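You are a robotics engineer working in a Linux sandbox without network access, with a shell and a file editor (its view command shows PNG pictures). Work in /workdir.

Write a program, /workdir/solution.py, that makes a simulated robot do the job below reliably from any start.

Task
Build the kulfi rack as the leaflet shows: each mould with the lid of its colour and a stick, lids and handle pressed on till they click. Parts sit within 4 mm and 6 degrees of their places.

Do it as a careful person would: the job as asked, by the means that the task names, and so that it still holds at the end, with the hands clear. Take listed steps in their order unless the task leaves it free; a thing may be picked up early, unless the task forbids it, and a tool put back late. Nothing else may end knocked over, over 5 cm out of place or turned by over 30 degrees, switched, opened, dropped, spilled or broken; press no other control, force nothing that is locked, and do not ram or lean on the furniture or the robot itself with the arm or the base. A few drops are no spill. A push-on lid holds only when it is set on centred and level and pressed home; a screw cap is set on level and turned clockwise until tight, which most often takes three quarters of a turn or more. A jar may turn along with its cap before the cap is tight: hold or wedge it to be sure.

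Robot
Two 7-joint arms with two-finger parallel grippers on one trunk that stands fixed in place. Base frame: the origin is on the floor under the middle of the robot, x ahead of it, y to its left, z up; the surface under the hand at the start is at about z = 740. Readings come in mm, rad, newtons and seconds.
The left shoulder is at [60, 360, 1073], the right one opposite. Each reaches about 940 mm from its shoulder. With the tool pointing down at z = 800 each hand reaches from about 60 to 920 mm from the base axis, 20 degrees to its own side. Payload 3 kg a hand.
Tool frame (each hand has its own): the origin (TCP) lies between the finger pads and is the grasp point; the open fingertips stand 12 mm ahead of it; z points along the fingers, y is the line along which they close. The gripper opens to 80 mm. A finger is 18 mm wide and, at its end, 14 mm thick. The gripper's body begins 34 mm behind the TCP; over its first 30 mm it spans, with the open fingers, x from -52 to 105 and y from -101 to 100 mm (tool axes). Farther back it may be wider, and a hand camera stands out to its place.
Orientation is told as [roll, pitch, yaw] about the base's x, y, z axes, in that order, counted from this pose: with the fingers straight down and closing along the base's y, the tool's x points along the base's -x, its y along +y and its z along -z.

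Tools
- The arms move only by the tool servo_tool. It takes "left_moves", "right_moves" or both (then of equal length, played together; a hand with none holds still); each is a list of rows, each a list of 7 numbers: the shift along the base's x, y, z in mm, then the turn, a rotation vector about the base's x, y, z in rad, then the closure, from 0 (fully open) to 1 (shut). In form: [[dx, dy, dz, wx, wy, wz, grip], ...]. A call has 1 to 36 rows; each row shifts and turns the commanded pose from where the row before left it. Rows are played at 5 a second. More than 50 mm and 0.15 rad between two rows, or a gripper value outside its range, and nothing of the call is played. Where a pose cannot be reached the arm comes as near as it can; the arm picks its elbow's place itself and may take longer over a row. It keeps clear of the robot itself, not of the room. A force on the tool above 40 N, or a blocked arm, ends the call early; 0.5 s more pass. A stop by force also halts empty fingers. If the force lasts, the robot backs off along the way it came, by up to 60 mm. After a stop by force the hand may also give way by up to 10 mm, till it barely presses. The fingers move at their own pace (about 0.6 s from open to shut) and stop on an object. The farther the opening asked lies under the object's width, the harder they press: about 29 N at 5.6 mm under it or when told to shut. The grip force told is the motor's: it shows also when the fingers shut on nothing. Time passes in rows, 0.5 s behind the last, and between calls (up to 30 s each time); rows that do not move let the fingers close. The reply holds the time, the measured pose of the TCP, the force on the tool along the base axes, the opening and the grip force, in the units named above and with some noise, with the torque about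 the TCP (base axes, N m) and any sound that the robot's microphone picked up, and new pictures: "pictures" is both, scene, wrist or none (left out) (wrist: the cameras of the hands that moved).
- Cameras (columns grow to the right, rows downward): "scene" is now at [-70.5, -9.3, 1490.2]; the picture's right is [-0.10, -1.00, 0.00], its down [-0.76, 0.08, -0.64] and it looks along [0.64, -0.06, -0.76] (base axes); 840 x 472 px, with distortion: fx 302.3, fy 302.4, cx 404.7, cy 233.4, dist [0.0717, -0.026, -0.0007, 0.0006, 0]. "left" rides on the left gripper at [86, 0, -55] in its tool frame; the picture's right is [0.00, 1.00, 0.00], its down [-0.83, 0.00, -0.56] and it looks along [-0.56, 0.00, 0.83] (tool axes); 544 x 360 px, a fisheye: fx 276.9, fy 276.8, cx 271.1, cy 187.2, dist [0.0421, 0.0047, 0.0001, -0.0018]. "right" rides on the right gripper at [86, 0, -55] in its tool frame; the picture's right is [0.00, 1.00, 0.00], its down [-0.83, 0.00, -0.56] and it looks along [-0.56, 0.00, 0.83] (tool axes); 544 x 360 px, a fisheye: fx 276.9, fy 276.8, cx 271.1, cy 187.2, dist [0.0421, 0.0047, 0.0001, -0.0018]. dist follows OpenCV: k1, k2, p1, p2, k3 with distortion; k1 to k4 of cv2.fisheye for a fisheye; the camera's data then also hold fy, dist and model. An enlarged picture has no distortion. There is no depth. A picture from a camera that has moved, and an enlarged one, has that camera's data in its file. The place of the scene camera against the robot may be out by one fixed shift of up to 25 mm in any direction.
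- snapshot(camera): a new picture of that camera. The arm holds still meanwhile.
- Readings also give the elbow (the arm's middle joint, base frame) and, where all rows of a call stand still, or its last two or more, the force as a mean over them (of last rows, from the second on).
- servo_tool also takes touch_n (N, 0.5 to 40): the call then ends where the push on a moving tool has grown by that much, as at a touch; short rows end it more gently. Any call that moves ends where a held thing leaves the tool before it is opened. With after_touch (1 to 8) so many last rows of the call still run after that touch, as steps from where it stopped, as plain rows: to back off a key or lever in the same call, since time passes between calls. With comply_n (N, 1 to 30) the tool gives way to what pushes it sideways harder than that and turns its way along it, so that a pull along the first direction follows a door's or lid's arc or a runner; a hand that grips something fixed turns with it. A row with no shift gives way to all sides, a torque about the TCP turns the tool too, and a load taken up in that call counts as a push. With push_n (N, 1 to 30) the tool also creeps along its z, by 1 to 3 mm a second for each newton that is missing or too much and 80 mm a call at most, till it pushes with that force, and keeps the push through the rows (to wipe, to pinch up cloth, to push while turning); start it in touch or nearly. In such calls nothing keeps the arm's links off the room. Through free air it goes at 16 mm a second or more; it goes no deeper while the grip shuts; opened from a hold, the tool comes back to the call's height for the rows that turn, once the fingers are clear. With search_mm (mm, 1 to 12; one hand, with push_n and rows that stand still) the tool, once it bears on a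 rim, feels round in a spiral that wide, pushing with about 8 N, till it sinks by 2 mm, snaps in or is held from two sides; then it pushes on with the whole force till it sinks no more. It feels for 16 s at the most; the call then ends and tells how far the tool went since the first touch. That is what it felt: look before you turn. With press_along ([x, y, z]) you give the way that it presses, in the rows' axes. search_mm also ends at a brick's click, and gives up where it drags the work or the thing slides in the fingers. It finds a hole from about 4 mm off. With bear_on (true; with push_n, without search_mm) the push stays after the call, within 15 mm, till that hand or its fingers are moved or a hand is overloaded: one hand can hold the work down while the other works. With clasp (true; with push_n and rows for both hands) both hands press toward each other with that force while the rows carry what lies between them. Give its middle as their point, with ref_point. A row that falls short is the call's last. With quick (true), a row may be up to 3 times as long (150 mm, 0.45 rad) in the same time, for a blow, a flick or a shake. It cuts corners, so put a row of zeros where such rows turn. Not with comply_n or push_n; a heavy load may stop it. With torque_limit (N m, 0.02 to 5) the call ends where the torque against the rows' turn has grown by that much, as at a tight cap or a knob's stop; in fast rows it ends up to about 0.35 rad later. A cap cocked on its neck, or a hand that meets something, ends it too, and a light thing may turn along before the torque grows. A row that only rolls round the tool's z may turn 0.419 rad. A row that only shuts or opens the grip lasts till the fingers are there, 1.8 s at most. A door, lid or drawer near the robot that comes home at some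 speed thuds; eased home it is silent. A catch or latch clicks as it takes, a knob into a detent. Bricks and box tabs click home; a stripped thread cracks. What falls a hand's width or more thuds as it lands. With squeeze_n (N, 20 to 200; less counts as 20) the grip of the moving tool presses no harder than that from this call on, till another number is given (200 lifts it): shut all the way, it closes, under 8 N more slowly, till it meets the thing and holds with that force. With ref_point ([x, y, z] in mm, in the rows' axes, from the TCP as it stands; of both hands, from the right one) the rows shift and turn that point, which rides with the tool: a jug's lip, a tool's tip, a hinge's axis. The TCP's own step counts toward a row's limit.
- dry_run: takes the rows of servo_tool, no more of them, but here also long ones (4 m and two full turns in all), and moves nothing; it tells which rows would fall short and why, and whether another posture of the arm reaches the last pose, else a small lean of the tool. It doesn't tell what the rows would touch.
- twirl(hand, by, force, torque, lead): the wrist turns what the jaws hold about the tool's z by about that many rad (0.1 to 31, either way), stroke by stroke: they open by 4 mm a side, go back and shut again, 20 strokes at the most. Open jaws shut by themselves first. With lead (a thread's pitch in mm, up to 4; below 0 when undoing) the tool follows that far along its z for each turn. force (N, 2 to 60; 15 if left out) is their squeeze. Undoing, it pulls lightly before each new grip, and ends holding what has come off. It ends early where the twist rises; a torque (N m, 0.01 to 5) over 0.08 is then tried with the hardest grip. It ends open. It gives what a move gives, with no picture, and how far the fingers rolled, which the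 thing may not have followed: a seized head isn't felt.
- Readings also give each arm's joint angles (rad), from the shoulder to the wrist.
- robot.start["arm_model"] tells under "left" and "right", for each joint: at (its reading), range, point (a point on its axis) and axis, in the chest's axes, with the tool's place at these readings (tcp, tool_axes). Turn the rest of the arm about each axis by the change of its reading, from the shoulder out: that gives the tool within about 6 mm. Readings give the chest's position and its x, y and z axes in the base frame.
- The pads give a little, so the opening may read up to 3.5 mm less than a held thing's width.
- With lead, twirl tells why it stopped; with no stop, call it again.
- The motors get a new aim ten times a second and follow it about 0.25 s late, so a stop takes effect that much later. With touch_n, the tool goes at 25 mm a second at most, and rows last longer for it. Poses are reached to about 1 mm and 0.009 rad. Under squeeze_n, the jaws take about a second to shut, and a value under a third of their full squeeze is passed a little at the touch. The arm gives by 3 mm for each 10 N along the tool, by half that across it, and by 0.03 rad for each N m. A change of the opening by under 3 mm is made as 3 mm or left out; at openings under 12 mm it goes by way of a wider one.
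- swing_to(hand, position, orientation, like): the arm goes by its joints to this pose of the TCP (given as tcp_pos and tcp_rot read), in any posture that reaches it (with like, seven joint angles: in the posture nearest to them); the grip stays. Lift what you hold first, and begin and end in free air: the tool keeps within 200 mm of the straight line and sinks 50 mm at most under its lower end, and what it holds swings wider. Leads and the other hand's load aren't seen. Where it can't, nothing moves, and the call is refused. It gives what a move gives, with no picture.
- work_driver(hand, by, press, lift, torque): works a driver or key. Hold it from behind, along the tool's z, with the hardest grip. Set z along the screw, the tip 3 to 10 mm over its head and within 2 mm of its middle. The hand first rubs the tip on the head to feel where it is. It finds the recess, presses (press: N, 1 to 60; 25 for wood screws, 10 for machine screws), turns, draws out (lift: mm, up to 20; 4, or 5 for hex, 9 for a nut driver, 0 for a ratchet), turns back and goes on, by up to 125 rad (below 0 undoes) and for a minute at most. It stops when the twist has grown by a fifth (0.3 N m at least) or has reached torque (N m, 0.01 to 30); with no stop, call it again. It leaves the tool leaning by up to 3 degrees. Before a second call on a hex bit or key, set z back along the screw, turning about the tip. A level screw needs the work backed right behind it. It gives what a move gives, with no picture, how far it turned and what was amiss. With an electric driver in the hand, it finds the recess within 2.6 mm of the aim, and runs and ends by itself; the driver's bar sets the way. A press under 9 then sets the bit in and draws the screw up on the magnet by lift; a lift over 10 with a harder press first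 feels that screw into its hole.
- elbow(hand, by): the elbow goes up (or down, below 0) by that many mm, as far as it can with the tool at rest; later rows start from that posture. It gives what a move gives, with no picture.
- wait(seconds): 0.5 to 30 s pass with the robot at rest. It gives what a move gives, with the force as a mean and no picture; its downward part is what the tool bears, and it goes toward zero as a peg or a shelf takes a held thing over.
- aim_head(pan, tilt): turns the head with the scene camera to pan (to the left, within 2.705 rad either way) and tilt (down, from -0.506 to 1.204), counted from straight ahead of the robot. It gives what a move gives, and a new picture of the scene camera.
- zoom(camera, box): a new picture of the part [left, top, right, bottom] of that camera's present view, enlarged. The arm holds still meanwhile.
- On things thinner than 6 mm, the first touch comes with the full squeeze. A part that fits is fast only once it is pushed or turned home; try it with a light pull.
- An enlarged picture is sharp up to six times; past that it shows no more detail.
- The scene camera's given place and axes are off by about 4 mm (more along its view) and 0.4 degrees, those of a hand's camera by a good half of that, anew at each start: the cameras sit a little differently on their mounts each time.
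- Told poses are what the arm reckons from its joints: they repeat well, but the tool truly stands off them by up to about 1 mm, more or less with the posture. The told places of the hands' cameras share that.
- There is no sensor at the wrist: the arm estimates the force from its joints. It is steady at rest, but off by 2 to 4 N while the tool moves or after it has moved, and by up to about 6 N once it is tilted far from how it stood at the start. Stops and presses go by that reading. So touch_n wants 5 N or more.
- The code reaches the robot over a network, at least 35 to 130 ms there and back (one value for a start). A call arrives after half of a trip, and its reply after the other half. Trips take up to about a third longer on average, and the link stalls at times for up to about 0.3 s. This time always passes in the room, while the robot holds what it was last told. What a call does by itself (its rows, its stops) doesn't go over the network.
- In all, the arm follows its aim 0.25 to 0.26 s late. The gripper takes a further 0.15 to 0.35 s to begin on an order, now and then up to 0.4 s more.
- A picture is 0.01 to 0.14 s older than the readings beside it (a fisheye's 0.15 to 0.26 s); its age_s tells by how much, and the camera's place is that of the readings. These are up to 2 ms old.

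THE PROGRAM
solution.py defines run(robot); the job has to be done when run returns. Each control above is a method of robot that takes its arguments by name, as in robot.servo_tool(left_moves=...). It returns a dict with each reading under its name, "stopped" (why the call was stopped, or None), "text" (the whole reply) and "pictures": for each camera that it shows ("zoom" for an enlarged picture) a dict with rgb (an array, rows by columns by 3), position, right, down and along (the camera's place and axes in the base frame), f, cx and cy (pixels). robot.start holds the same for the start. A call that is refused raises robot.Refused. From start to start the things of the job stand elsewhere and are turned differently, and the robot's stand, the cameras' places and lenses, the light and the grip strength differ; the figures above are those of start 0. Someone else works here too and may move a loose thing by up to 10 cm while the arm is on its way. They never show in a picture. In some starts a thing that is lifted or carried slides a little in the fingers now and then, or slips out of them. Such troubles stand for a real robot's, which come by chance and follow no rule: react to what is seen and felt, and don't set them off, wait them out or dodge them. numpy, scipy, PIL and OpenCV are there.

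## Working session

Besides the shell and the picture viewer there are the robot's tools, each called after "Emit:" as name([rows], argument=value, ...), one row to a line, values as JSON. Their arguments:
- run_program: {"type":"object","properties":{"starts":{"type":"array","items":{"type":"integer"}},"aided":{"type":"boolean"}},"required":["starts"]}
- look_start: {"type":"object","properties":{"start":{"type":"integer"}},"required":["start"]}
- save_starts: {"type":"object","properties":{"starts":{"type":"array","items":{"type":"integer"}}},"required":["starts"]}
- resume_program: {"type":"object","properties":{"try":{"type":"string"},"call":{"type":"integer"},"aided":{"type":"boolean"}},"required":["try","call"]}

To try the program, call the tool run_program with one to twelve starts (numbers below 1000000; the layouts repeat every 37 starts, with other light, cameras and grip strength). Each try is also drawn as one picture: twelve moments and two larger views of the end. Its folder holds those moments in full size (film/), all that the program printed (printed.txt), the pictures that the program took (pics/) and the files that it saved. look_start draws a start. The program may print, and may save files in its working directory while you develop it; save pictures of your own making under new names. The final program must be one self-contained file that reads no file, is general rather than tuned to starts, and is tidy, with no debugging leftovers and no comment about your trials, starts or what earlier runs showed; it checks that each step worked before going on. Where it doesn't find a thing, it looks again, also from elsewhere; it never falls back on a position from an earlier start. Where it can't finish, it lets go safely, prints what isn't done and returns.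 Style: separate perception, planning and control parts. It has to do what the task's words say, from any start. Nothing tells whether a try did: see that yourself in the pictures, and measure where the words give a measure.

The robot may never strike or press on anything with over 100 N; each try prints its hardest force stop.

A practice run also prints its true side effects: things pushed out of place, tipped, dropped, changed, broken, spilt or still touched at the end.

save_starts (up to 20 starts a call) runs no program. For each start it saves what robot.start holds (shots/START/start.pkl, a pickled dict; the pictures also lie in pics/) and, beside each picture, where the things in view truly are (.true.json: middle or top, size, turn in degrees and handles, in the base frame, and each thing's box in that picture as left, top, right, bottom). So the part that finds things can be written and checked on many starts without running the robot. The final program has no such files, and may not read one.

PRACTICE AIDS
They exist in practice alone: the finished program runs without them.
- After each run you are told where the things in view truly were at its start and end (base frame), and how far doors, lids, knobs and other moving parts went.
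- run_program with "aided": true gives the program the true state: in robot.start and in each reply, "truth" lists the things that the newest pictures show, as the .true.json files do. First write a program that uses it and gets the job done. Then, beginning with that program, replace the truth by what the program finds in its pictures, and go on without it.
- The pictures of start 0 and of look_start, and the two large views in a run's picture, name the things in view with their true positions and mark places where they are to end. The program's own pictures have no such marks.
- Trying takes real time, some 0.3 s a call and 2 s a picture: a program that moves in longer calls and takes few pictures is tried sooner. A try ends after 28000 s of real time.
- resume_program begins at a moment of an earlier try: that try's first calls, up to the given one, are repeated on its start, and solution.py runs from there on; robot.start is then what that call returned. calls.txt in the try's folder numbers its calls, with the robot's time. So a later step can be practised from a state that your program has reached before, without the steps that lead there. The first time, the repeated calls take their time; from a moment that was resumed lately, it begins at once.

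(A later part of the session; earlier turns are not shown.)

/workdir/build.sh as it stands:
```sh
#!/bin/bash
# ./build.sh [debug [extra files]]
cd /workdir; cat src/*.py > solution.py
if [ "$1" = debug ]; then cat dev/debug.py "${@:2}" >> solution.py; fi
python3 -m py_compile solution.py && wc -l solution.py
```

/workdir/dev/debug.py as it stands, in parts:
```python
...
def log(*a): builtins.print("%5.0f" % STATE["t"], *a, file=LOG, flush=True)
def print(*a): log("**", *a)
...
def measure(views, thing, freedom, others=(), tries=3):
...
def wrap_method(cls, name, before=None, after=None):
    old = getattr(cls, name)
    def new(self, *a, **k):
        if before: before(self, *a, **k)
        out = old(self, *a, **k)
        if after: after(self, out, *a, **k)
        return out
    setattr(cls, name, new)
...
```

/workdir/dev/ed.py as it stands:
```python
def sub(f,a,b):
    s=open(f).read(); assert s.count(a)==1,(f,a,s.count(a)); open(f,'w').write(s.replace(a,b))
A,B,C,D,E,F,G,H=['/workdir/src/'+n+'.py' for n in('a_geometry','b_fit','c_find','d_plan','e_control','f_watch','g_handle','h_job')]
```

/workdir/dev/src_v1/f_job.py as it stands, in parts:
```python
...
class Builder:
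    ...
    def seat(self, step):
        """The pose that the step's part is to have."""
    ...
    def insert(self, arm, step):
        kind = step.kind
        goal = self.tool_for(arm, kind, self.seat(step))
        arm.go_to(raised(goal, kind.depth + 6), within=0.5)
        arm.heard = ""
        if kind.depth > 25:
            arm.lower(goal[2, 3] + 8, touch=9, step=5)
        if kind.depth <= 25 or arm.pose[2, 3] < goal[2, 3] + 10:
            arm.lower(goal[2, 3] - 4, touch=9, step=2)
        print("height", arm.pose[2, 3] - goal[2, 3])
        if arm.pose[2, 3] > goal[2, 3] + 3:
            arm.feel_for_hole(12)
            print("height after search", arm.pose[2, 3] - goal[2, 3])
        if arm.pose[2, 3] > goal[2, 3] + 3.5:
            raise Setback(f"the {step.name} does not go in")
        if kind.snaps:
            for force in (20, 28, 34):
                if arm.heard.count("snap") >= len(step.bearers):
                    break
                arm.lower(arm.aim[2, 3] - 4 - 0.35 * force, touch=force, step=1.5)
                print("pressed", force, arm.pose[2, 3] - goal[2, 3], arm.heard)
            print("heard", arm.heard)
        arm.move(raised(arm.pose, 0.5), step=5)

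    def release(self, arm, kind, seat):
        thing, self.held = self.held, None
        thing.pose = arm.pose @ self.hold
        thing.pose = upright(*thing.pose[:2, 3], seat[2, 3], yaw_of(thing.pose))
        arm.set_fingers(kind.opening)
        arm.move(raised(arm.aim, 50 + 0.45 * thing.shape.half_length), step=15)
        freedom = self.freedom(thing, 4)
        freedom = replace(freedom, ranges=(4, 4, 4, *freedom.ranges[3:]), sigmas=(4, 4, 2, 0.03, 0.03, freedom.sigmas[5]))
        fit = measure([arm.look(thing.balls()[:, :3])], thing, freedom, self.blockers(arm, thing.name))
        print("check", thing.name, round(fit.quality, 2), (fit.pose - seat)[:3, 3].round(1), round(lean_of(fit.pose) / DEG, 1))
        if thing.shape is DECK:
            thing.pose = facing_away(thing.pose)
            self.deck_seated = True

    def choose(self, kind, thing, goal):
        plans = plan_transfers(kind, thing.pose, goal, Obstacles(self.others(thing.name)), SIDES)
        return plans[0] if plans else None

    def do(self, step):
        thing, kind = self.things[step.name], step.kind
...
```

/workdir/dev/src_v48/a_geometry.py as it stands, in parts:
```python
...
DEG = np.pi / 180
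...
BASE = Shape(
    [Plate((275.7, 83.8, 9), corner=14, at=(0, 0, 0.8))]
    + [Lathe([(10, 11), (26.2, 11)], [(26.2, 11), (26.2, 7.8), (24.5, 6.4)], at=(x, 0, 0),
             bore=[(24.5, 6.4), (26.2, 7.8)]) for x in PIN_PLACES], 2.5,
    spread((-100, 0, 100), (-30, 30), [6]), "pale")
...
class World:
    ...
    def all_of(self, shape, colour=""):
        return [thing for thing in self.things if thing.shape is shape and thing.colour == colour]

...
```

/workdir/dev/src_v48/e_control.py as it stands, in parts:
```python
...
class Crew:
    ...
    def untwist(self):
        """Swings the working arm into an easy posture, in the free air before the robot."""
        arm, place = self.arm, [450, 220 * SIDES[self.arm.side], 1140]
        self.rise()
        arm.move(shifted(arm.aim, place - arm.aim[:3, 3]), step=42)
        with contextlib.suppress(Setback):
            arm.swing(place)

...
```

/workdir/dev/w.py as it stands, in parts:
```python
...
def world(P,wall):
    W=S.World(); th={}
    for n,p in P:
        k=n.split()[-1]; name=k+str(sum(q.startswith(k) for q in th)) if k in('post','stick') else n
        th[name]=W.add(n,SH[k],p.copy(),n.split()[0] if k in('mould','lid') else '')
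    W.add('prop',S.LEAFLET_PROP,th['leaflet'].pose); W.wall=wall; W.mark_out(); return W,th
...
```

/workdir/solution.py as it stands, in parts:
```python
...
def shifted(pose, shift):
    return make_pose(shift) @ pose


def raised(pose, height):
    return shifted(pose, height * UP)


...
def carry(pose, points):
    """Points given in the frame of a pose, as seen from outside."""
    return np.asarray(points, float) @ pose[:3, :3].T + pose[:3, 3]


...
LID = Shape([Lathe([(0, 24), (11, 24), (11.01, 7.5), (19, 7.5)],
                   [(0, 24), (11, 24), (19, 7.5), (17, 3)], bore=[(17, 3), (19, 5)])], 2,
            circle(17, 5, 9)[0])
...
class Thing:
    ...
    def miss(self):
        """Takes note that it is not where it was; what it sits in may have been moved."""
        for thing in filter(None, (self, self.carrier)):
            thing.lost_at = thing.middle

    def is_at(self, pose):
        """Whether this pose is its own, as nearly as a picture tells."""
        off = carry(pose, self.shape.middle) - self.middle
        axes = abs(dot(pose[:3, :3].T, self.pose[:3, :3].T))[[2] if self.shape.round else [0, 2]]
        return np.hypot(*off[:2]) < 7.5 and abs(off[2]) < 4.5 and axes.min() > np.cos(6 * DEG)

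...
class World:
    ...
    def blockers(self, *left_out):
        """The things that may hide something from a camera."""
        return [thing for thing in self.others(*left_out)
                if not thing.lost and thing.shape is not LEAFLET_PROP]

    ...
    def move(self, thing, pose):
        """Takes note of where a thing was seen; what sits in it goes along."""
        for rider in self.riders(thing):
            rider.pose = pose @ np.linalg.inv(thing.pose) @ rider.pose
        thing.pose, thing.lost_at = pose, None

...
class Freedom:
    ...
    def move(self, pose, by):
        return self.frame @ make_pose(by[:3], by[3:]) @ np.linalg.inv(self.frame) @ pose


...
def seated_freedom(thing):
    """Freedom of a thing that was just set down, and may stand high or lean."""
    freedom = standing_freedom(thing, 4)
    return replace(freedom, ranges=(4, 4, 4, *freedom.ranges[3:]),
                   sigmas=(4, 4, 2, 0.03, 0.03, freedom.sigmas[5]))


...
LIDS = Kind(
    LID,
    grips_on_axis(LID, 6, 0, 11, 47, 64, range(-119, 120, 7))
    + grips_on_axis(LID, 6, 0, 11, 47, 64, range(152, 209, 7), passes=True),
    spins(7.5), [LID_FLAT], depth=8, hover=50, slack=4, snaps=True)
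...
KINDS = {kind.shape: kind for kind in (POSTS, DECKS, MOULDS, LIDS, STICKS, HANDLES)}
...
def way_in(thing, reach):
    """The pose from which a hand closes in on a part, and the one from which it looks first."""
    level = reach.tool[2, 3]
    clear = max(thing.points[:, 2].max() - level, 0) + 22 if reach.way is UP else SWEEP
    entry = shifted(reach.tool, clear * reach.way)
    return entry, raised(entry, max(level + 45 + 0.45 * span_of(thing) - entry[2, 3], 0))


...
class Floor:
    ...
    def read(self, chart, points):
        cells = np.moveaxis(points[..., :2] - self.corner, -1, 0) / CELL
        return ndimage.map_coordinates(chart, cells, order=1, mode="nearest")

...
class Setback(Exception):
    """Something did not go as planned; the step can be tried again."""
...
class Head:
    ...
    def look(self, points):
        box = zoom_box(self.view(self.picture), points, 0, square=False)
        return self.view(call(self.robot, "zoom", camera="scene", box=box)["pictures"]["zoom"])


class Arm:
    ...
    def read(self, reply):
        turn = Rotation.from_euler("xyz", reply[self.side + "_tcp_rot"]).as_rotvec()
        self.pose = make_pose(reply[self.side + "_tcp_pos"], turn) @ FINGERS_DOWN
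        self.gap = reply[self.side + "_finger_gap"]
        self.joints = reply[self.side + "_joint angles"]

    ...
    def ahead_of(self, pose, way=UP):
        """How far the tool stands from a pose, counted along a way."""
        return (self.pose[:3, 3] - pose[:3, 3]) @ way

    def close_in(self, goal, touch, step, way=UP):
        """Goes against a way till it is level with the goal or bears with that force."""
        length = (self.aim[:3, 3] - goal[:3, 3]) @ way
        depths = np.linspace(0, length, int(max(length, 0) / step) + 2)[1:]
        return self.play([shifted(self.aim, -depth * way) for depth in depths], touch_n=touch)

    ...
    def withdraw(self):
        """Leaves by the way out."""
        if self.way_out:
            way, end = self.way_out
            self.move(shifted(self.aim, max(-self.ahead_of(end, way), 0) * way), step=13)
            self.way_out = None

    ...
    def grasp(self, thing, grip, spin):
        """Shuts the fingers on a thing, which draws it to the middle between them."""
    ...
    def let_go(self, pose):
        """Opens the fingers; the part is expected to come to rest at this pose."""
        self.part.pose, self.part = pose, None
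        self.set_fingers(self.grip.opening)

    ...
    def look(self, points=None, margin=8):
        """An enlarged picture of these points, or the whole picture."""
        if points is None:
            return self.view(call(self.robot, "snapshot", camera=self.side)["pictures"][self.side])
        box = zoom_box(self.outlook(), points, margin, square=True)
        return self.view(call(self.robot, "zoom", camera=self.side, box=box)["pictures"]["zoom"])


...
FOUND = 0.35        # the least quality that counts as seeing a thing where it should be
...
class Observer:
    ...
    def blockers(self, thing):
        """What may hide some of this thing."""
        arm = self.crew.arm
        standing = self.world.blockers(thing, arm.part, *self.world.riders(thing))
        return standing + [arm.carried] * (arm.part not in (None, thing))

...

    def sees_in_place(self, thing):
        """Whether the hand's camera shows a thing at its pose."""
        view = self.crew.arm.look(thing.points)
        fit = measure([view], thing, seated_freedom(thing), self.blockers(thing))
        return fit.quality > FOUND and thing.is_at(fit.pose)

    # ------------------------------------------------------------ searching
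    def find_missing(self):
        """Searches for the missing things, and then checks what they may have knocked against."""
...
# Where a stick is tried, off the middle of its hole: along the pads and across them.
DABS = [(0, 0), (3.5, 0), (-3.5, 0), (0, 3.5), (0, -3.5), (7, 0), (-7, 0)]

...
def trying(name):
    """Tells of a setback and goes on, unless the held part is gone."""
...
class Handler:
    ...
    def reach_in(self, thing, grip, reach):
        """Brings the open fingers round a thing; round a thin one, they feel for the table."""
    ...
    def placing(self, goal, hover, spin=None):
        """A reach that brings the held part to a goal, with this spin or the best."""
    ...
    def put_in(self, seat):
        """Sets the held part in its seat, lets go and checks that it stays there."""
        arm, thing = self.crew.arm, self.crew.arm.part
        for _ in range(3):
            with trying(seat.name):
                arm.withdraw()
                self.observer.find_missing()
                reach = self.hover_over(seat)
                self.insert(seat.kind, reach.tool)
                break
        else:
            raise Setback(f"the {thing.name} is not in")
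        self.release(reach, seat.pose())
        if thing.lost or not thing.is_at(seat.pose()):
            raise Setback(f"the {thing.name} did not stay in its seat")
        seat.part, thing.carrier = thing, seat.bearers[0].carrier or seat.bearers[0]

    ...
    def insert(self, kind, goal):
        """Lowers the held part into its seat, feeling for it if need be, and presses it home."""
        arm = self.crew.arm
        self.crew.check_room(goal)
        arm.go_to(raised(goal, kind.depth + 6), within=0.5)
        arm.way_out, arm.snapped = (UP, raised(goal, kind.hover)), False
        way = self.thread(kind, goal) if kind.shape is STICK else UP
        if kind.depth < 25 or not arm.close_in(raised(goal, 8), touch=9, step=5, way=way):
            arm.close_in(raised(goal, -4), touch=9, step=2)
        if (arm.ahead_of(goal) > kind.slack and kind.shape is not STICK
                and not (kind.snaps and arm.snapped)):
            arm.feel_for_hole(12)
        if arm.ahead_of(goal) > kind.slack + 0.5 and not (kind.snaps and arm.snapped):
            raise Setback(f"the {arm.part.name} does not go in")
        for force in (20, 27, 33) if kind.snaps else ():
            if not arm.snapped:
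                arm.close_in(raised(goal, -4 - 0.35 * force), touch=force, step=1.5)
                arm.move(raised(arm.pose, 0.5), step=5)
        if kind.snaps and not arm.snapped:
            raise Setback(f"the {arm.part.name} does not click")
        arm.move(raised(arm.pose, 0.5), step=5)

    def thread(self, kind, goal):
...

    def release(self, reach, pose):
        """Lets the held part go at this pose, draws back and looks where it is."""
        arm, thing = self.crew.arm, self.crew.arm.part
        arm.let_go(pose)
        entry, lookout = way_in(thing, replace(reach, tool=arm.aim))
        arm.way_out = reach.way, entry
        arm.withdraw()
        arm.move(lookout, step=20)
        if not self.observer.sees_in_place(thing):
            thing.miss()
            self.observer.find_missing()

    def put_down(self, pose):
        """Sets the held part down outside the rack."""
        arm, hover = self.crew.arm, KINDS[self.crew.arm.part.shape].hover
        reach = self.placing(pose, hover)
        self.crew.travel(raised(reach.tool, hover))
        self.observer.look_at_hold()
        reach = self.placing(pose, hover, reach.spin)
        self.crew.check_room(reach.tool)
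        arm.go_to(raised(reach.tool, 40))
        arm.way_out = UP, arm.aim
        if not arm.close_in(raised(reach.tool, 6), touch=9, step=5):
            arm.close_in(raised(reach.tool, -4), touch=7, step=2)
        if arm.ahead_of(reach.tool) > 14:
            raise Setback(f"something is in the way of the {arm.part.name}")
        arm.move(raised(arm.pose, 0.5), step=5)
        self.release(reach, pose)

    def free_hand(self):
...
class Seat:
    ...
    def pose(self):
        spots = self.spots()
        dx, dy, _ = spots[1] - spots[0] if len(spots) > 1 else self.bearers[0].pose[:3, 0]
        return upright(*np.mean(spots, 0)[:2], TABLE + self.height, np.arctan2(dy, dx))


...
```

```bash
cd /workdir; python3 - <<'EOF'
import glob,re,numpy as np
rows=[];presses=[]
for f in sorted(glob.glob('runs/0[2-5]*_start*/log.txt')):
    L=open(f).read().splitlines(); first=None; n=0
    for l in L:
        if 'STEP' in l: first=None; n=0; step=l
        m=re.search(r"#\d+ [lr] \d+ \{'touch_n': (\d+)\} \[([^\]]*)\]",l)
        if m and ' lid' in step:
            p=np.array(m.group(2).split(),float)
            if m.group(1)=='9' and p[2]>830: first=p
            if m.group(1) in('20','27','33') and first is not None: n+=1; last=p
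        m=re.search(r'sees_in_place (\w+) lid q([\d.]+) d \[([^\]]*)\] lean ([\d.]+)(?:.*tilt (\d+))?',l)
        if m and first is not None and n:
            d=np.array(m.group(3).split(),float); rows.append((np.hypot(*d[:2]),d[2],float(m.group(2)),float(m.group(4)),int(m.group(5) or -1),n,np.linalg.norm((last-first)[:2]),f))
R=np.array([r[:7] for r in rows]); print(len(R))
print('off pct',np.percentile(R[:,0],[50,90,99,100]).round(1)); print('dz',np.percentile(R[:,1],[0,1,50,99,100]).round(1)); print('q',np.percentile(R[:,2],[0,1,50]).round(2))
for n in (1,2,3):
    k=R[:,5]==n
    if k.any(): print(n,k.sum(),'drift',np.percentile(R[k,6],[50,90,100]).round(1),'off',np.percentile(R[k,0],[50,90,100]).round(1))
for r in sorted(rows,reverse=True)[:8]: print(np.round(r[:7],1),r[7])
EOF
grep -n "def standing_freedom" -A16 solution.py; grep -n "^def way_in" -A14 solution.py; grep -n "def assembly" -A14 solution.py; grep -n "def move(self, thing" -A12 solution.py; grep -n "^FOUND" solution.py; grep -n "^def measure" -A30 solution.py; sed -n 2385,2452p solution.py
```

```text
310
off pct [0.9 1.9 2.9 3.6]
dz [-0.8 -0.5  0.2  1.6  2.2]
q [0.62 0.66 0.87]
1 291 drift [0.5 1.3 2.4] off [0.9 1.9 3.6]
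2 18 drift [3.  3.9 4.9] off [0.9 1.6 2.3]
3 1 drift [4.1 4.1 4.1] off [0.7 0.7 0.7]
[3.6 2.1 0.8 0.9 0.  1.  0.2] runs/023_start3/log.txt
[3.4 1.  0.7 0.  0.  1.  0.3] runs/023_start6/log.txt
[3.2 0.9 0.7 0.1 0.  1.  0.8] runs/023_start9/log.txt
[2.9 0.7 0.8 1.2 0.  1.  0.9] runs/023_start0/log.txt
[2.8 0.3 0.9 0.3 0.  1.  0.4] runs/032_start105/log.txt
[ 2.8 -0.2  0.9  0.1  0.   1.   1.6] runs/024_start5/log.txt
[2.7 0.9 0.7 1.1 0.  1.  0.1] runs/021_start2/log.txt
[2.6 1.  0.7 1.2 0.  1.  0.7] runs/023_start6/log.txt
890:def standing_freedom(thing, reach, focus=None):
891-    """The same for a known thing: a stick may lean, and a long part counts most at the focus."""
892-    if thing.shape is STICK and abs(thing.pose[2, 2]) > 0.9:
893-        return Freedom(make_pose(thing.middle - 45 * UP), (reach / 2, reach / 2, 0, 0.06, 0.06, 0),
894-                       (reach / 2.5, reach / 2.5, 0.3, 0.04, 0.04, 1e-3))
895-    if focus is not None and not thing.shape.round:
896-        return Freedom(make_pose(focus), (reach, reach, 0, 0, 0, 0.02),
897-                       (2 * reach, 2 * reach, 0.3, 0.002, 0.002, 0.03))
898-    return resting_freedom(thing, reach)
899-
900-
901-def seated_freedom(thing):
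902-    """Freedom of a thing that was just set down, and may stand high or lean."""
903-    freedom = standing_freedom(thing, 4)
904-    return replace(freedom, ranges=(4, 4, 4, *freedom.ranges[3:]),
905-                   sigmas=(4, 4, 2, 0.03, 0.03, freedom.sigmas[5]))
906-
1442:def way_in(thing, reach):
1443-    """The pose from which a hand closes in on a part, and the one from which it looks first."""
1444-    level = reach.tool[2, 3]
1445-    clear = max(thing.points[:, 2].max() - level, 0) + 22 if reach.way is UP else SWEEP
1446-    entry = shifted(reach.tool, clear * reach.way)
1447-    return entry, raised(entry, max(level + 45 + 0.45 * span_of(thing) - entry[2, 3], 0))
1448-
1449-
1450-def spun_tools(side, kind, pose, tool_in_part):
1451-    """The tool's poses for all spins of a part at this pose, and their strain, also lifted."""
1452-    tools = pose @ kind.spins @ tool_in_part
1453-    costs = np.maximum(strain(side, tools), strain(side, raised(tools, 90)))
1454-    if kind.shape.round:
1455-        costs[abs(tools[:, 2, 1]) > 0.08] = np.inf
1456-    sight = unit(tools[:, :3, :3] @ HAND_CAMERA + 40 * UP)
342:    def assembly(self, carrier):
343-        """A thing and all that sits in it, as one thing."""
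344-        if not self.riders(carrier):
345-            return carrier
346-        solids = list(carrier.shape.solids)
347-        for rider in self.riders(carrier):
348-            for solid in map(copy.copy, rider.shape.solids if rider.lost_at is None else ()):
349-                solid.pose = np.linalg.inv(carrier.pose) @ rider.pose @ solid.pose
350-                solids.append(solid)
351-        shape = carrier.shape
352-        return replace(carrier, shape=Shape(solids, shape.spacing, shape.marks, shape.paint))
353-
354-    def move(self, thing, pose):
355-        """Takes note of where a thing was seen; what sits in it goes along."""
356-        for rider in self.riders(thing):
354:    def move(self, thing, pose):
355-        """Takes note of where a thing was seen; what sits in it goes along."""
356-        for rider in self.riders(thing):
357-            rider.pose = pose @ np.linalg.inv(thing.pose) @ rider.pose
358-        thing.pose, thing.lost_at = pose, None
359-
360-    def shift(self, by):
361-        for thing in self.things:
362-            thing.pose = shifted(thing.pose, by)
363-        self.borders[:, 2] -= self.borders[:, :2] @ by[:2]
364-        self.wall = shifted(self.wall, by)
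365-
366-    def mark_out(self):
2169:FOUND = 0.35        # the least quality that counts as seeing a thing where it should be
689:def measure(views, thing, freedom, others=(), tries=3):
690-    """Fits a thing to the views, in which the other things may hide some of it."""
691-    edges = [visible_edges(view, thing, others) for view in views]
692-    if max(len(points) for points, _ in edges) < 12:
693-        return Fit(thing.pose)
694-    starts, step = scan(views, thing, freedom, edges, tries)
695-    offsets, fits = zip(*[refine(views, thing, freedom, others, start, step)
696-                          for start in (np.zeros(6), *starts)])
697-    doubts = 0.01 * np.sum((np.array(offsets) / freedom.sigmas) ** 2, axis=1)
698-    supports = np.array([fit.support for fit in fits]) / max(1, *[fit.extent for fit in fits])
699-    return fits[np.argmax(supports - doubts)]
700-
701-
702-def calibrate(sightings, level):
703-    """The camera correction that makes all sightings of the deck agree, and the deck's pose.
704-
705-    Each sighting is a view and the deck's pose as measured in it. The deck lies at that level.
706-    """
707-    ends = np.array([(x, 0, 5) for x in PIN_PLACES])
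708-    seen = [inside_frame(view.pose, carry(pose, ends)) for view, pose in sightings]
709-    first = sightings[0][1]
710-
711-    def unpack(p):
712-        return (make_pose(p[:3], p[3:6]),
713-                upright(first[0, 3] + p[6], first[1, 3] + p[7], level, yaw_of(first) + p[8]))
714-
715-    def residuals(p):
716-        correction, pose = unpack(p)
717-        misses = [carry(view.told @ correction, points) - carry(pose, ends)
718-                  for (view, _), points in zip(sightings, seen)]
719-        return np.ravel(misses), 1.4
    # ------------------------------------------------------------ searching

    def find_missing(self):
        """Searches for the missing things, and then checks what they may have knocked against."""
        while missing := [thing for thing in self.world.things
                          if thing.lost_at is not None and self.searches[thing] < 2]:
            thing = min(missing, key=lambda it: it.carrier is not None)
            self.searches[thing] += 1
            places, last_try = [thing.middle, thing.lost_at], self.searches[thing] == 2
            if self.locate(thing, FOUND if last_try or thing.shape is HOLDER else SURE):
                del self.searches[thing]
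                if np.linalg.norm(thing.middle - places[0]) > 10:
                    self.review(self.world.loose_near([*places, thing.middle], thing,
                                                      self.crew.arm.part))
            elif last_try:
                for rider in self.world.riders(thing):
                    rider.carrier = None

    def locate(self, thing, enough):
        """Searches for a thing till two views from different sides agree on it well enough."""
        call(self.robot, "wait", seconds=2)
        whole = self.world.assembly(thing)
        for view, centre, radius in self.search_views(thing.lost_at):
            others = self.blockers(thing)
            for fit in guess(view, whole, STANCES[thing.shape], centre, radius, others)[:2]:
                if fit.quality > LIKELY:
                    fit = self.inspect(thing, fit)
                if fit.quality > enough and not is_taken(replace(thing, pose=fit.pose), others):
                    if not thing.is_at(fit.pose):
                        thing.carrier = None
                    self.world.move(thing, fit.pose)
                    return True
        return False

    def search_views(self, place):
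        """Yields views with the circle to search in each: at the place first, then everywhere."""
        eyes, place = [], np.r_[place[:2], TABLE + 20]
        while len(eyes) < 3 and self.look_out(place, eyes):
            view = self.crew.arm.look()
            eyes.append(view.eye)
            yield view, place, 150 + 40 * len(eyes)
        if not self.crew.arm.part:
            self.crew.park()
            for view in self.table_views(self.world.all_of(TRAY)[0].pose):
                yield view, place, 700
        if self.sweeps < SWEEPS:
            self.sweeps += 1
            for centre in filter(self.look_out, self.world.grid(place, 170)):
                yield self.crew.arm.look(), centre, 190

    def inspect(self, thing, fit):
        """Checks a guess by close views from two sides; a thin stick, from three."""
        whole = replace(self.world.assembly(thing), pose=fit.pose)
        views, others = [], self.blockers(thing)
        while (len(views) < 2 + (thing.shape is STICK)
               and self.look_out(whole.middle, [view.eye for view in views])):
            views.append(self.crew.arm.look(whole.points, 25))
            if len(views) == 1:
                fit = measure(views, whole, standing_freedom(whole, 16), others)
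                whole = replace(whole, pose=fit.pose)
                if vetted(fit, views, whole, others).quality < LIKELY:
                    return Fit(fit.pose)
        return confirm(views, whole, others) if views else Fit(fit.pose)


# ======================================================================================
# Handling parts
# ======================================================================================
```

```bash
cd /workdir/dev; cat ed.py; cat > /tmp/e1.py <<'EOF'
from ed import *
sub(F, '''    def sees_in_place(self, thing):
        """Whether the hand's camera shows a thing at its pose."""
        view = self.crew.arm.look(thing.points)
        fit = measure([view], thing, seated_freedom(thing), self.blockers(thing))
        return fit.quality > FOUND and thing.is_at(fit.pose)
''', '''    def measure_rest(self, thing):
        """Measures a thing that was just set down."""
        view = self.crew.arm.look(thing.points)
        return measure([view], thing, seated_freedom(thing), self.blockers(thing))

    def check_rest(self, thing, fit):
        """Searches for a thing that was just set down, unless it showed at its pose."""
        if fit.quality <= FOUND or not thing.is_at(fit.pose):
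            thing.miss()
            self.find_missing()
''')
sub(G, '''        self.release(reach, seat.pose())
        if thing.lost''', '''        arm.let_go(seat.pose())
        fit = self.leave(thing, reach)
        for _ in range(2 * (seat.kind is LIDS)):
            off = carry(fit.pose, LID.middle) - thing.middle
            if fit.quality > FOUND and np.hypot(*off[:2]) > LEANING:
                print(f"{seat.name}: its mould leans")
                self.straighten(thing, reach, off)
                fit = self.leave(thing, reach)
        self.observer.check_rest(thing, fit)
        if thing.lost''')
sub(G, '''        for force in (20, 27, 33) if kind.snaps else ():
            if not arm.snapped:
                arm.close_in(raised(goal, -4 - 0.35 * force), touch=force, step=1.5)
                arm.move(raised(arm.pose, 0.5), step=5)
        if kind.snaps and not arm.snapped:
            raise Setback(f"the {arm.part.name} does not click")
        arm.move(raised(arm.pose, 0.5), step=5)
''', '''        if kind.snaps:
            self.press(goal)
        arm.move(raised(arm.pose, 0.5), step=5)

    def press(self, goal):
        """Presses the held part on till it clicks, and takes back what the arm gives sideways."""
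        arm, start = self.crew.arm, self.crew.arm.pose
        for force in (20, 27, 33):
            if not arm.snapped:
                arm.close_in(raised(goal, -4 - 0.35 * force), touch=force, step=1.5)
                arm.move(raised(start, arm.ahead_of(start) + 0.5), step=5)
        if not arm.snapped:
            raise Setback(f"the {arm.part.name} does not click")

    def straighten(self, lid, reach, off):
        """Draws a leaning mould upright by its lid, which stands that far off its pose."""
        arm, home = self.crew.arm, lid.pose
        lid.pose = shifted(home, off)
        with trying(lid.name):
            self.reach_in(lid, arm.grip, replace(reach, tool=shifted(reach.tool, off / 2)))
            arm.grasp(lid, arm.grip, reach.spin)
            arm.move(raised(home @ np.linalg.inv(arm.hold), 2), step=2)
            arm.close_in(raised(arm.aim, -7), touch=7, step=2)
            arm.move(raised(arm.pose, 0.5), step=5)
        if arm.part:
            arm.let_go(home)
        lid.pose = home
''')
sub(G, '''    def release(self, reach, pose):
        """Lets the held part go at this pose, draws back and looks where it is."""
        arm, thing = self.crew.arm, self.crew.arm.part
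        arm.let_go(pose)
        entry, lookout = way_in(thing, replace(reach, tool=arm.aim))
        arm.way_out = reach.way, entry
        arm.withdraw()
        arm.move(lookout, step=20)
        if not self.observer.sees_in_place(thing):
            thing.miss()
            self.observer.find_missing()
''', '''    def leave(self, thing, reach):
        """Draws back from a part that was let go, and measures how it rests."""
        arm = self.crew.arm
        entry, lookout = way_in(thing, replace(reach, tool=arm.aim))
        arm.way_out = reach.way, entry
        arm.withdraw()
        arm.move(lookout, step=20)
        return self.observer.measure_rest(thing)
''')
sub(G, '''        arm, hover = self.crew.arm, KINDS[self.crew.arm.part.shape].hover
        reach = self.placing(pose, hover)
''', '''        arm, thing = self.crew.arm, self.crew.arm.part
        hover = KINDS[thing.shape].hover
        reach = self.placing(pose, hover)
''')
sub(G, '''            raise Setback(f"something is in the way of the {arm.part.name}")
        arm.move(raised(arm.pose, 0.5), step=5)
        self.release(reach, pose)
''', '''            raise Setback(f"something is in the way of the {thing.name}")
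        arm.move(raised(arm.pose, 0.5), step=5)
        arm.let_go(pose)
        self.observer.check_rest(thing, self.leave(thing, reach))
''')
sub(G, '''DABS = [''', '''LEANING = 4.5   # a lid that stands farther than this off its place tells of a leaning mould
DABS = [''')
EOF
PYTHONPATH=. python3 /tmp/e1.py; cd ..; ./build.sh; grep -n "release\|sees_in_place" solution.py dev/debug.py; sed -n '/^LEANING/,+16p' solution.py; grep -n "^RAKE_HOVER" -B3 -A3 solution.py; awk 'length>100' solution.py
```

```text
def sub(f,a,b):
    s=open(f).read(); assert s.count(a)==1,(f,a,s.count(a)); open(f,'w').write(s.replace(a,b))
A,B,C,D,E,F,G,H=['/workdir/src/'+n+'.py' for n in('a_geometry','b_fit','c_find','d_plan','e_control','f_watch','g_handle','h_job')]
2959 solution.py
LEANING = 4.5   # a lid that stands farther than this off its place tells of a leaning mould
DABS = [(0, 0), (3.5, 0), (-3.5, 0), (0, 3.5), (0, -3.5), (7, 0), (-7, 0)]


@contextlib.contextmanager
def trying(name):
    """Tells of a setback and goes on, unless the held part is gone."""
    try:
        yield
    except Slip:
        raise
    except Setback as why:
        print(f"{name}: {why}")


class Handler:
    """Takes parts, carries them and sets them down, and checks each move by sight and by touch."""
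1619-
1620-CELL = 2.5          # of the maps of the table
1621-RUN_UP = 12         # how far from a part the rake comes down
1622:RAKE_HOVER = 120    # the height from which it comes down
1623-SKEWS = np.radians([-18, 0, 18])
1624-RAKE_LEANS = [make_pose(turn=lean * DEG * np.array([np.cos(a), np.sin(a), 0]))
1625-              for lean in (0, 15, 28, 40) for a in np.arange(0, 360 if lean else 1, 45) * DEG]
```

```bash
cd /workdir/dev; cat > /tmp/e2.py <<'EOF'
from ed import *
sub(G, '''        with trying(lid.name):
            self.reach_in(lid, arm.grip,''', '''        with contextlib.suppress(Setback):
            self.reach_in(lid, arm.grip,''')
sub(G, '''            arm.let_go(home)
        lid.pose = home
''', '''            arm.let_go(home)
        self.world.move(lid, home)
''')
sub(G, '''LEANING = 4.5   # a lid that stands farther than this off its place tells of a leaning mould
''', '''LEANING = 4.5       # a lid that stands farther than this off its place tells of a leaning mould
''')
EOF
PYTHONPATH=. python3 /tmp/e2.py; cat > x_lean.py <<'EOF'

# ---- practice only: cocks each mould after its lid has clicked
RNG = np.random.default_rng(int(time.time() * 1000) % 2 ** 31)
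def cock(self, out, kind, goal):
    if kind is LIDS:
        arm = self.crew.arm; B = self.world.all_of(BASE)[0].pose
        a = RNG.choice([-1, 1]) * RNG.uniform(40, 140) * DEG; d = RNG.uniform(7, 9.5) * (np.cos(a) * B[:3, 0] + np.sin(a) * B[:3, 1])
        log("** COCK", d)
        arm.move(raised(arm.aim, 3), step=2); arm.move(shifted(arm.aim, d), step=2)
        arm.close_in(raised(arm.aim, -8), touch=7, step=2); arm.move(raised(arm.pose, 0.5), step=5)
wrap_method(Handler, "insert", after=cock)
def told(self, out, thing):
    if thing.shape is LID:
        T = [t for t in STATE["truth"] if thing.colour in t["name"] and "lid" in t["name"]]
        log("** REST", thing.name, "q%.2f" % out.quality, carry(out.pose, LID.middle) - thing.middle, "TRUE", *[(np.array(t["centre"]) - thing.middle, t["tilt"]) for t in T])
wrap_method(Observer, "measure_rest", after=told)
EOF
cd ..; ./build.sh debug dev/x_lean.py
```

```text
3042 solution.py
```

Emit:
run_program(starts=[182,175,173,183], aided=true)

```text
start 182: the program ran to its end; ended at 3995 s after 1511 calls; force stops 0; side effects: none; picture: runs/052_start182/film.png
truly, at the start (base frame, mm): kulfi rack base middle [606.0, -9.0, 753.0], turned -95.0 degrees; rack post middle [597.0, -236.0, 782.0], turned -79.0 degrees; rack post middle [610.0, -307.0, 782.0], turned -79.0 degrees; holed deck middle [467.0, -3.0, 762.0], turned -92.0 degrees; orange kulfi mould middle [669.0, 205.0, 782.0], turned 128.0 degrees; bamboo stick middle [633.0, -211.0, 810.0], turned -79.0 degrees; green kulfi mould middle [544.0, 257.0, 782.0], turned -160.0 degrees; bamboo stick middle [639.0, -246.0, 810.0], turned -79.0 degrees; pink kulfi mould middle [691.0, 279.0, 782.0], turned 104.0 degrees; bamboo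 stick middle [646.0, -282.0, 810.0], turned -79.0 degrees; purple kulfi mould middle [469.0, 247.0, 782.0], turned -29.0 degrees; bamboo stick middle [653.0, -317.0, 810.0], turned -79.0 degrees; orange mould lid middle [433.0, -310.0, 749.0], turned 68.0 degrees; green mould lid middle [446.0, -214.0, 749.0], turned 170.0 degrees; pink mould lid middle [524.0, -300.0, 749.0], turned 146.0 degrees; purple mould lid middle [517.0, -214.0, 749.0], turned 78.0 degrees
truly, at the end (base frame, mm): kulfi rack base middle [606.0, -9.0, 753.0], turned -95.0 degrees; rack post middle [595.0, -131.0, 784.0], turned 152.0 degrees; rack post middle [617.0, 112.0, 784.0], turned 21.0 degrees; holed deck middle [607.0, -10.0, 800.0], turned 85.0 degrees; orange kulfi mould middle [614.0, 71.0, 796.0], turned 160.0 degrees; bamboo stick middle [633.0, -211.0, 810.0], turned -79.0 degrees; green kulfi mould middle [610.0, 18.0, 795.0], turned 84.0 degrees; bamboo stick middle [639.0, -246.0, 810.0], turned -79.0 degrees; pink kulfi mould middle [605.0, -37.0, 795.0], turned 115.0 degrees; bamboo stick middle [646.0, -282.0, 810.0], turned -79.0 degrees; purple kulfi mould middle [600.0, -91.0, 796.0], turned -10.0 degrees; bamboo stick middle [653.0, -317.0, 810.0], turned -79.0 degrees; orange mould lid middle [612.0, 75.0, 840.0], turned 95.0 degrees; green mould lid middle [618.0, 20.0, 838.0], turned 171.0 degrees; pink mould lid middle [611.0, -42.0, 838.0], turned 147.0 degrees; purple mould lid middle [597.0, -89.0, 840.0], turned 79.0 degrees
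 3932 ** pink lid: the pink lid is not in
 3949 ** REST pink lid q0.88 [ 0.1 -0.1  0.1] TRUE (array([-0.4,  0.6, -0.3]), 10)
 3977 ** COCK [ 8.  -1.3  0.1]
 3988 ** REST purple lid q0.82 [-3.   1.7  2.8] TRUE (array([-2.6,  2. ,  3. ]), 5)
 3988 ** Giving up: the next step can't be done
 3995 ** Not done: orange lid, green lid, pink lid, orange stick, green stick, pink stick, purple stick, handl

start 175: the program ran to its end; ended at 3654 s after 1392 calls; force stops 0; side effects: none; picture: runs/052_start175/film.png
truly, at the start (base frame, mm): kulfi rack base middle [736.0, 33.0, 753.0], turned 30.0 degrees; rack post middle [587.0, -116.0, 782.0], turned -130.0 degrees; rack post middle [541.0, -172.0, 782.0], turned -130.0 degrees; holed deck middle [587.0, 130.0, 762.0], turned -133.0 degrees; orange kulfi mould middle [728.0, 268.0, 782.0], turned -100.0 degrees; bamboo stick middle [629.0, -128.0, 810.0], turned -130.0 degrees; green kulfi mould middle [859.0, 313.0, 782.0], turned -69.0 degrees; bamboo stick middle [606.0, -156.0, 810.0], turned -130.0 degrees; pink kulfi mould middle [943.0, 241.0, 782.0], turned 45.0 degrees; bamboo stick middle [583.0, -184.0, 810.0], turned -130.0 degrees; purple kulfi mould middle [913.0, 149.0, 782.0], turned -15.0 degrees; bamboo stick middle [560.0, -211.0, 810.0], turned -130.0 degrees; orange mould lid middle [443.0, -29.0, 749.0], turned 166.0 degrees; green mould lid middle [399.0, -110.0, 749.0], turned -151.0 degrees; pink mould lid middle [673.0, -319.0, 749.0], turned -32.0 degrees; purple mould lid middle [708.0, -195.0, 749.0], turned 37.0 degrees
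truly, at the end (base frame, mm): kulfi rack base middle [736.0, 33.0, 753.0], turned 30.0 degrees; rack post middle [631.0, -30.0, 784.0], turned 26.0 degrees; holed deck middle [735.0, 33.0, 801.0], turned 32.0 degrees; orange kulfi mould middle [805.0, 75.0, 795.0], turned -82.0 degrees; bamboo stick middle [627.0, -129.0, 810.0], turned -128.0 degrees; green kulfi mould middle [758.0, 48.0, 792.0], turned -74.0 degrees; bamboo stick middle [605.0, -157.0, 810.0], turned -128.0 degrees; pink kulfi mould middle [712.0, 19.0, 795.0], turned 118.0 degrees; bamboo stick middle [582.0, -186.0, 810.0], turned -128.0 degrees; purple kulfi mould middle [666.0, -9.0, 795.0], turned 76.0 degrees; bamboo stick middle [560.0, -214.0, 810.0], turned -130.0 degrees; orange mould lid middle [802.0, 81.0, 838.0], turned 169.0 degrees; green mould lid middle [758.0, 48.0, 837.0], turned 162.0 degrees; pink mould lid middle [710.0, 12.0, 839.0], turned -27.0 degrees; purple mould lid middle [670.0, -14.0, 839.0], turned 15.0 degrees; bow handle middle [621.0, 99.0, 804.0], turned -133.0 degrees
 3632 ** purple lid: what is to bear it is out of place
 3632 ** purple lid: what is to bear it is out of place
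 3632 ** purple lid: the purple lid is not in
 3646 ** REST purple lid q0.81 [ 0.1 -4.1  0.2] TRUE (array([ 1.2, -3.2, -0.1]), 8)
 3646 ** Giving up: the next step can't be done
 3654 ** Not done: orange lid, pink lid, purple lid, orange stick, green stick, pink stick, purple stick, hand

start 173: the program ran to its end; ended at 3534 s after 1390 calls; force stops 2, the hardest at 69 N; side effects: none; picture: runs/052_start173/film.png
truly, at the start (base frame, mm): kulfi rack base middle [637.0, -142.0, 753.0], turned -132.0 degrees; rack post middle [548.0, -370.0, 782.0], turned -150.0 degrees; rack post middle [486.0, -406.0, 782.0], turned -150.0 degrees; holed deck middle [483.0, -18.0, 762.0], turned -137.0 degrees; orange kulfi mould middle [623.0, 125.0, 782.0], turned 144.0 degrees; bamboo stick middle [583.0, -395.0, 810.0], turned -150.0 degrees; green kulfi mould middle [739.0, 19.0, 782.0], turned 92.0 degrees; bamboo stick middle [552.0, -414.0, 810.0], turned -150.0 degrees; pink kulfi mould middle [835.0, -28.0, 782.0], turned 130.0 degrees; bamboo stick middle [521.0, -432.0, 810.0], turned -150.0 degrees; purple kulfi mould middle [792.0, 109.0, 782.0], turned -89.0 degrees; bamboo stick middle [490.0, -450.0, 810.0], turned -150.0 degrees; orange mould lid middle [267.0, -255.0, 749.0], turned 62.0 degrees; green mould lid middle [343.0, -220.0, 749.0], turned -43.0 degrees; pink mould lid middle [384.0, -372.0, 749.0], turned -30.0 degrees; purple mould lid middle [449.0, -320.0, 749.0], turned -154.0 degrees
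truly, at the end (base frame, mm): kulfi rack base middle [636.0, -143.0, 753.0], turned -133.0 degrees; rack post middle [554.0, -233.0, 784.0], turned -118.0 degrees; rack post middle [719.0, -53.0, 784.0], turned -68.0 degrees; holed deck middle [637.0, -145.0, 800.0], turned 47.0 degrees; orange kulfi mould middle [692.0, -84.0, 792.0], turned 154.0 degrees; bamboo stick middle [584.0, -395.0, 810.0], turned -150.0 degrees; green kulfi mould middle [656.0, -124.0, 795.0], turned 107.0 degrees; bamboo stick middle [553.0, -413.0, 810.0], turned -150.0 degrees; pink kulfi mould middle [619.0, -164.0, 796.0], turned 125.0 degrees; bamboo stick middle [522.0, -431.0, 810.0], turned -150.0 degrees; purple kulfi mould middle [581.0, -202.0, 795.0], turned -39.0 degrees; bamboo stick middle [491.0, -449.0, 810.0], turned -150.0 degrees; orange mould lid middle [692.0, -84.0, 837.0], turned 73.0 degrees; green mould lid middle [661.0, -129.0, 838.0], turned -37.0 degrees; pink mould lid middle [612.0, -165.0, 839.0], turned -20.0 degrees; purple mould lid middle [584.0, -217.0, 837.0], turned -114.0 degrees
 3510 ** untwist right [  4.5 -26.7  13.1 134.8   6.2  71.3  14.1]
 3520 ** green lid: no part can be brought there
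 3520 ** untwist right [  4.5 -26.7  13.1 134.8   6.2  71.3  14.1]
 3529 ** green lid: no part can be brought there
 3529 ** Giving up: the next step can't be done
 3534 ** Not done: green lid, pink lid, purple lid, orange stick, green stick, pink stick, purple stick, handl

start 183: the program ran to its end; ended at 3839 s after 1649 calls; force stops 1, the hardest at 47 N; side effects: none; picture: runs/052_start183/film.png
truly, at the start (base frame, mm): kulfi rack base middle [530.0, 344.0, 753.0], turned -74.0 degrees; rack post middle [543.0, 109.0, 782.0], turned -86.0 degrees; rack post middle [549.0, 37.0, 782.0], turned -86.0 degrees; holed deck middle [363.0, 337.0, 762.0], turned -92.0 degrees; orange kulfi mould middle [483.0, 560.0, 782.0], turned 168.0 degrees; bamboo stick middle [582.0, 130.0, 810.0], turned -86.0 degrees; green kulfi mould middle [434.0, 640.0, 782.0], turned 175.0 degrees; bamboo stick middle [585.0, 94.0, 810.0], turned -86.0 degrees; pink kulfi mould middle [591.0, 583.0, 782.0], turned -35.0 degrees; bamboo stick middle [587.0, 58.0, 810.0], turned -86.0 degrees; purple kulfi mould middle [365.0, 577.0, 782.0], turned -119.0 degrees; bamboo stick middle [590.0, 22.0, 810.0], turned -86.0 degrees; orange mould lid middle [761.0, 73.0, 749.0], turned 65.0 degrees; green mould lid middle [341.0, 92.0, 749.0], turned -178.0 degrees; pink mould lid middle [454.0, 64.0, 749.0], turned -176.0 degrees; purple mould lid middle [424.0, 150.0, 749.0], turned -109.0 degrees
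truly, at the end (base frame, mm): kulfi rack base middle [530.0, 344.0, 753.0], turned -74.0 degrees; rack post middle [495.0, 462.0, 784.0], turned 170.0 degrees; rack post middle [565.0, 228.0, 784.0], turned -157.0 degrees; holed deck middle [530.0, 345.0, 801.0], turned -73.0 degrees; orange kulfi mould middle [507.0, 423.0, 795.0], turned 168.0 degrees; bamboo stick middle [582.0, 131.0, 811.0], turned -41.0 degrees; green kulfi mould middle [523.0, 371.0, 795.0], turned 166.0 degrees; bamboo stick middle [585.0, 95.0, 810.0], turned -87.0 degrees; pink kulfi mould middle [631.0, 375.0, 759.0], turned 23.0 degrees; bamboo stick middle [587.0, 59.0, 810.0], turned -88.0 degrees; purple kulfi mould middle [554.0, 268.0, 794.0], turned -97.0 degrees; bamboo stick middle [588.0, 24.0, 811.0], turned -90.0 degrees; orange mould lid middle [499.0, 421.0, 839.0], turned 57.0 degrees; green mould lid middle [517.0, 378.0, 839.0], turned -161.0 degrees; pink mould lid middle [631.0, 419.0, 765.0], turned -8.0 degrees; purple mould lid middle [559.0, 274.0, 838.0], turned -98.0 degrees
 3821 ** untwist left [  5.6 -26.6  12.  134.8   5.9  71.3  14.6]
 3828 ** orange lid: no part can be brought there
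 3828 ** untwist left [  5.6 -26.6  12.  134.8   5.9  71.2  14.6]
 3834 ** orange lid: no part can be brought there
 3834 ** Giving up: the next step can't be done
 3839 ** Not done: orange lid, green lid, pink lid, purple lid, orange stick, green stick, pink stick, purple
```

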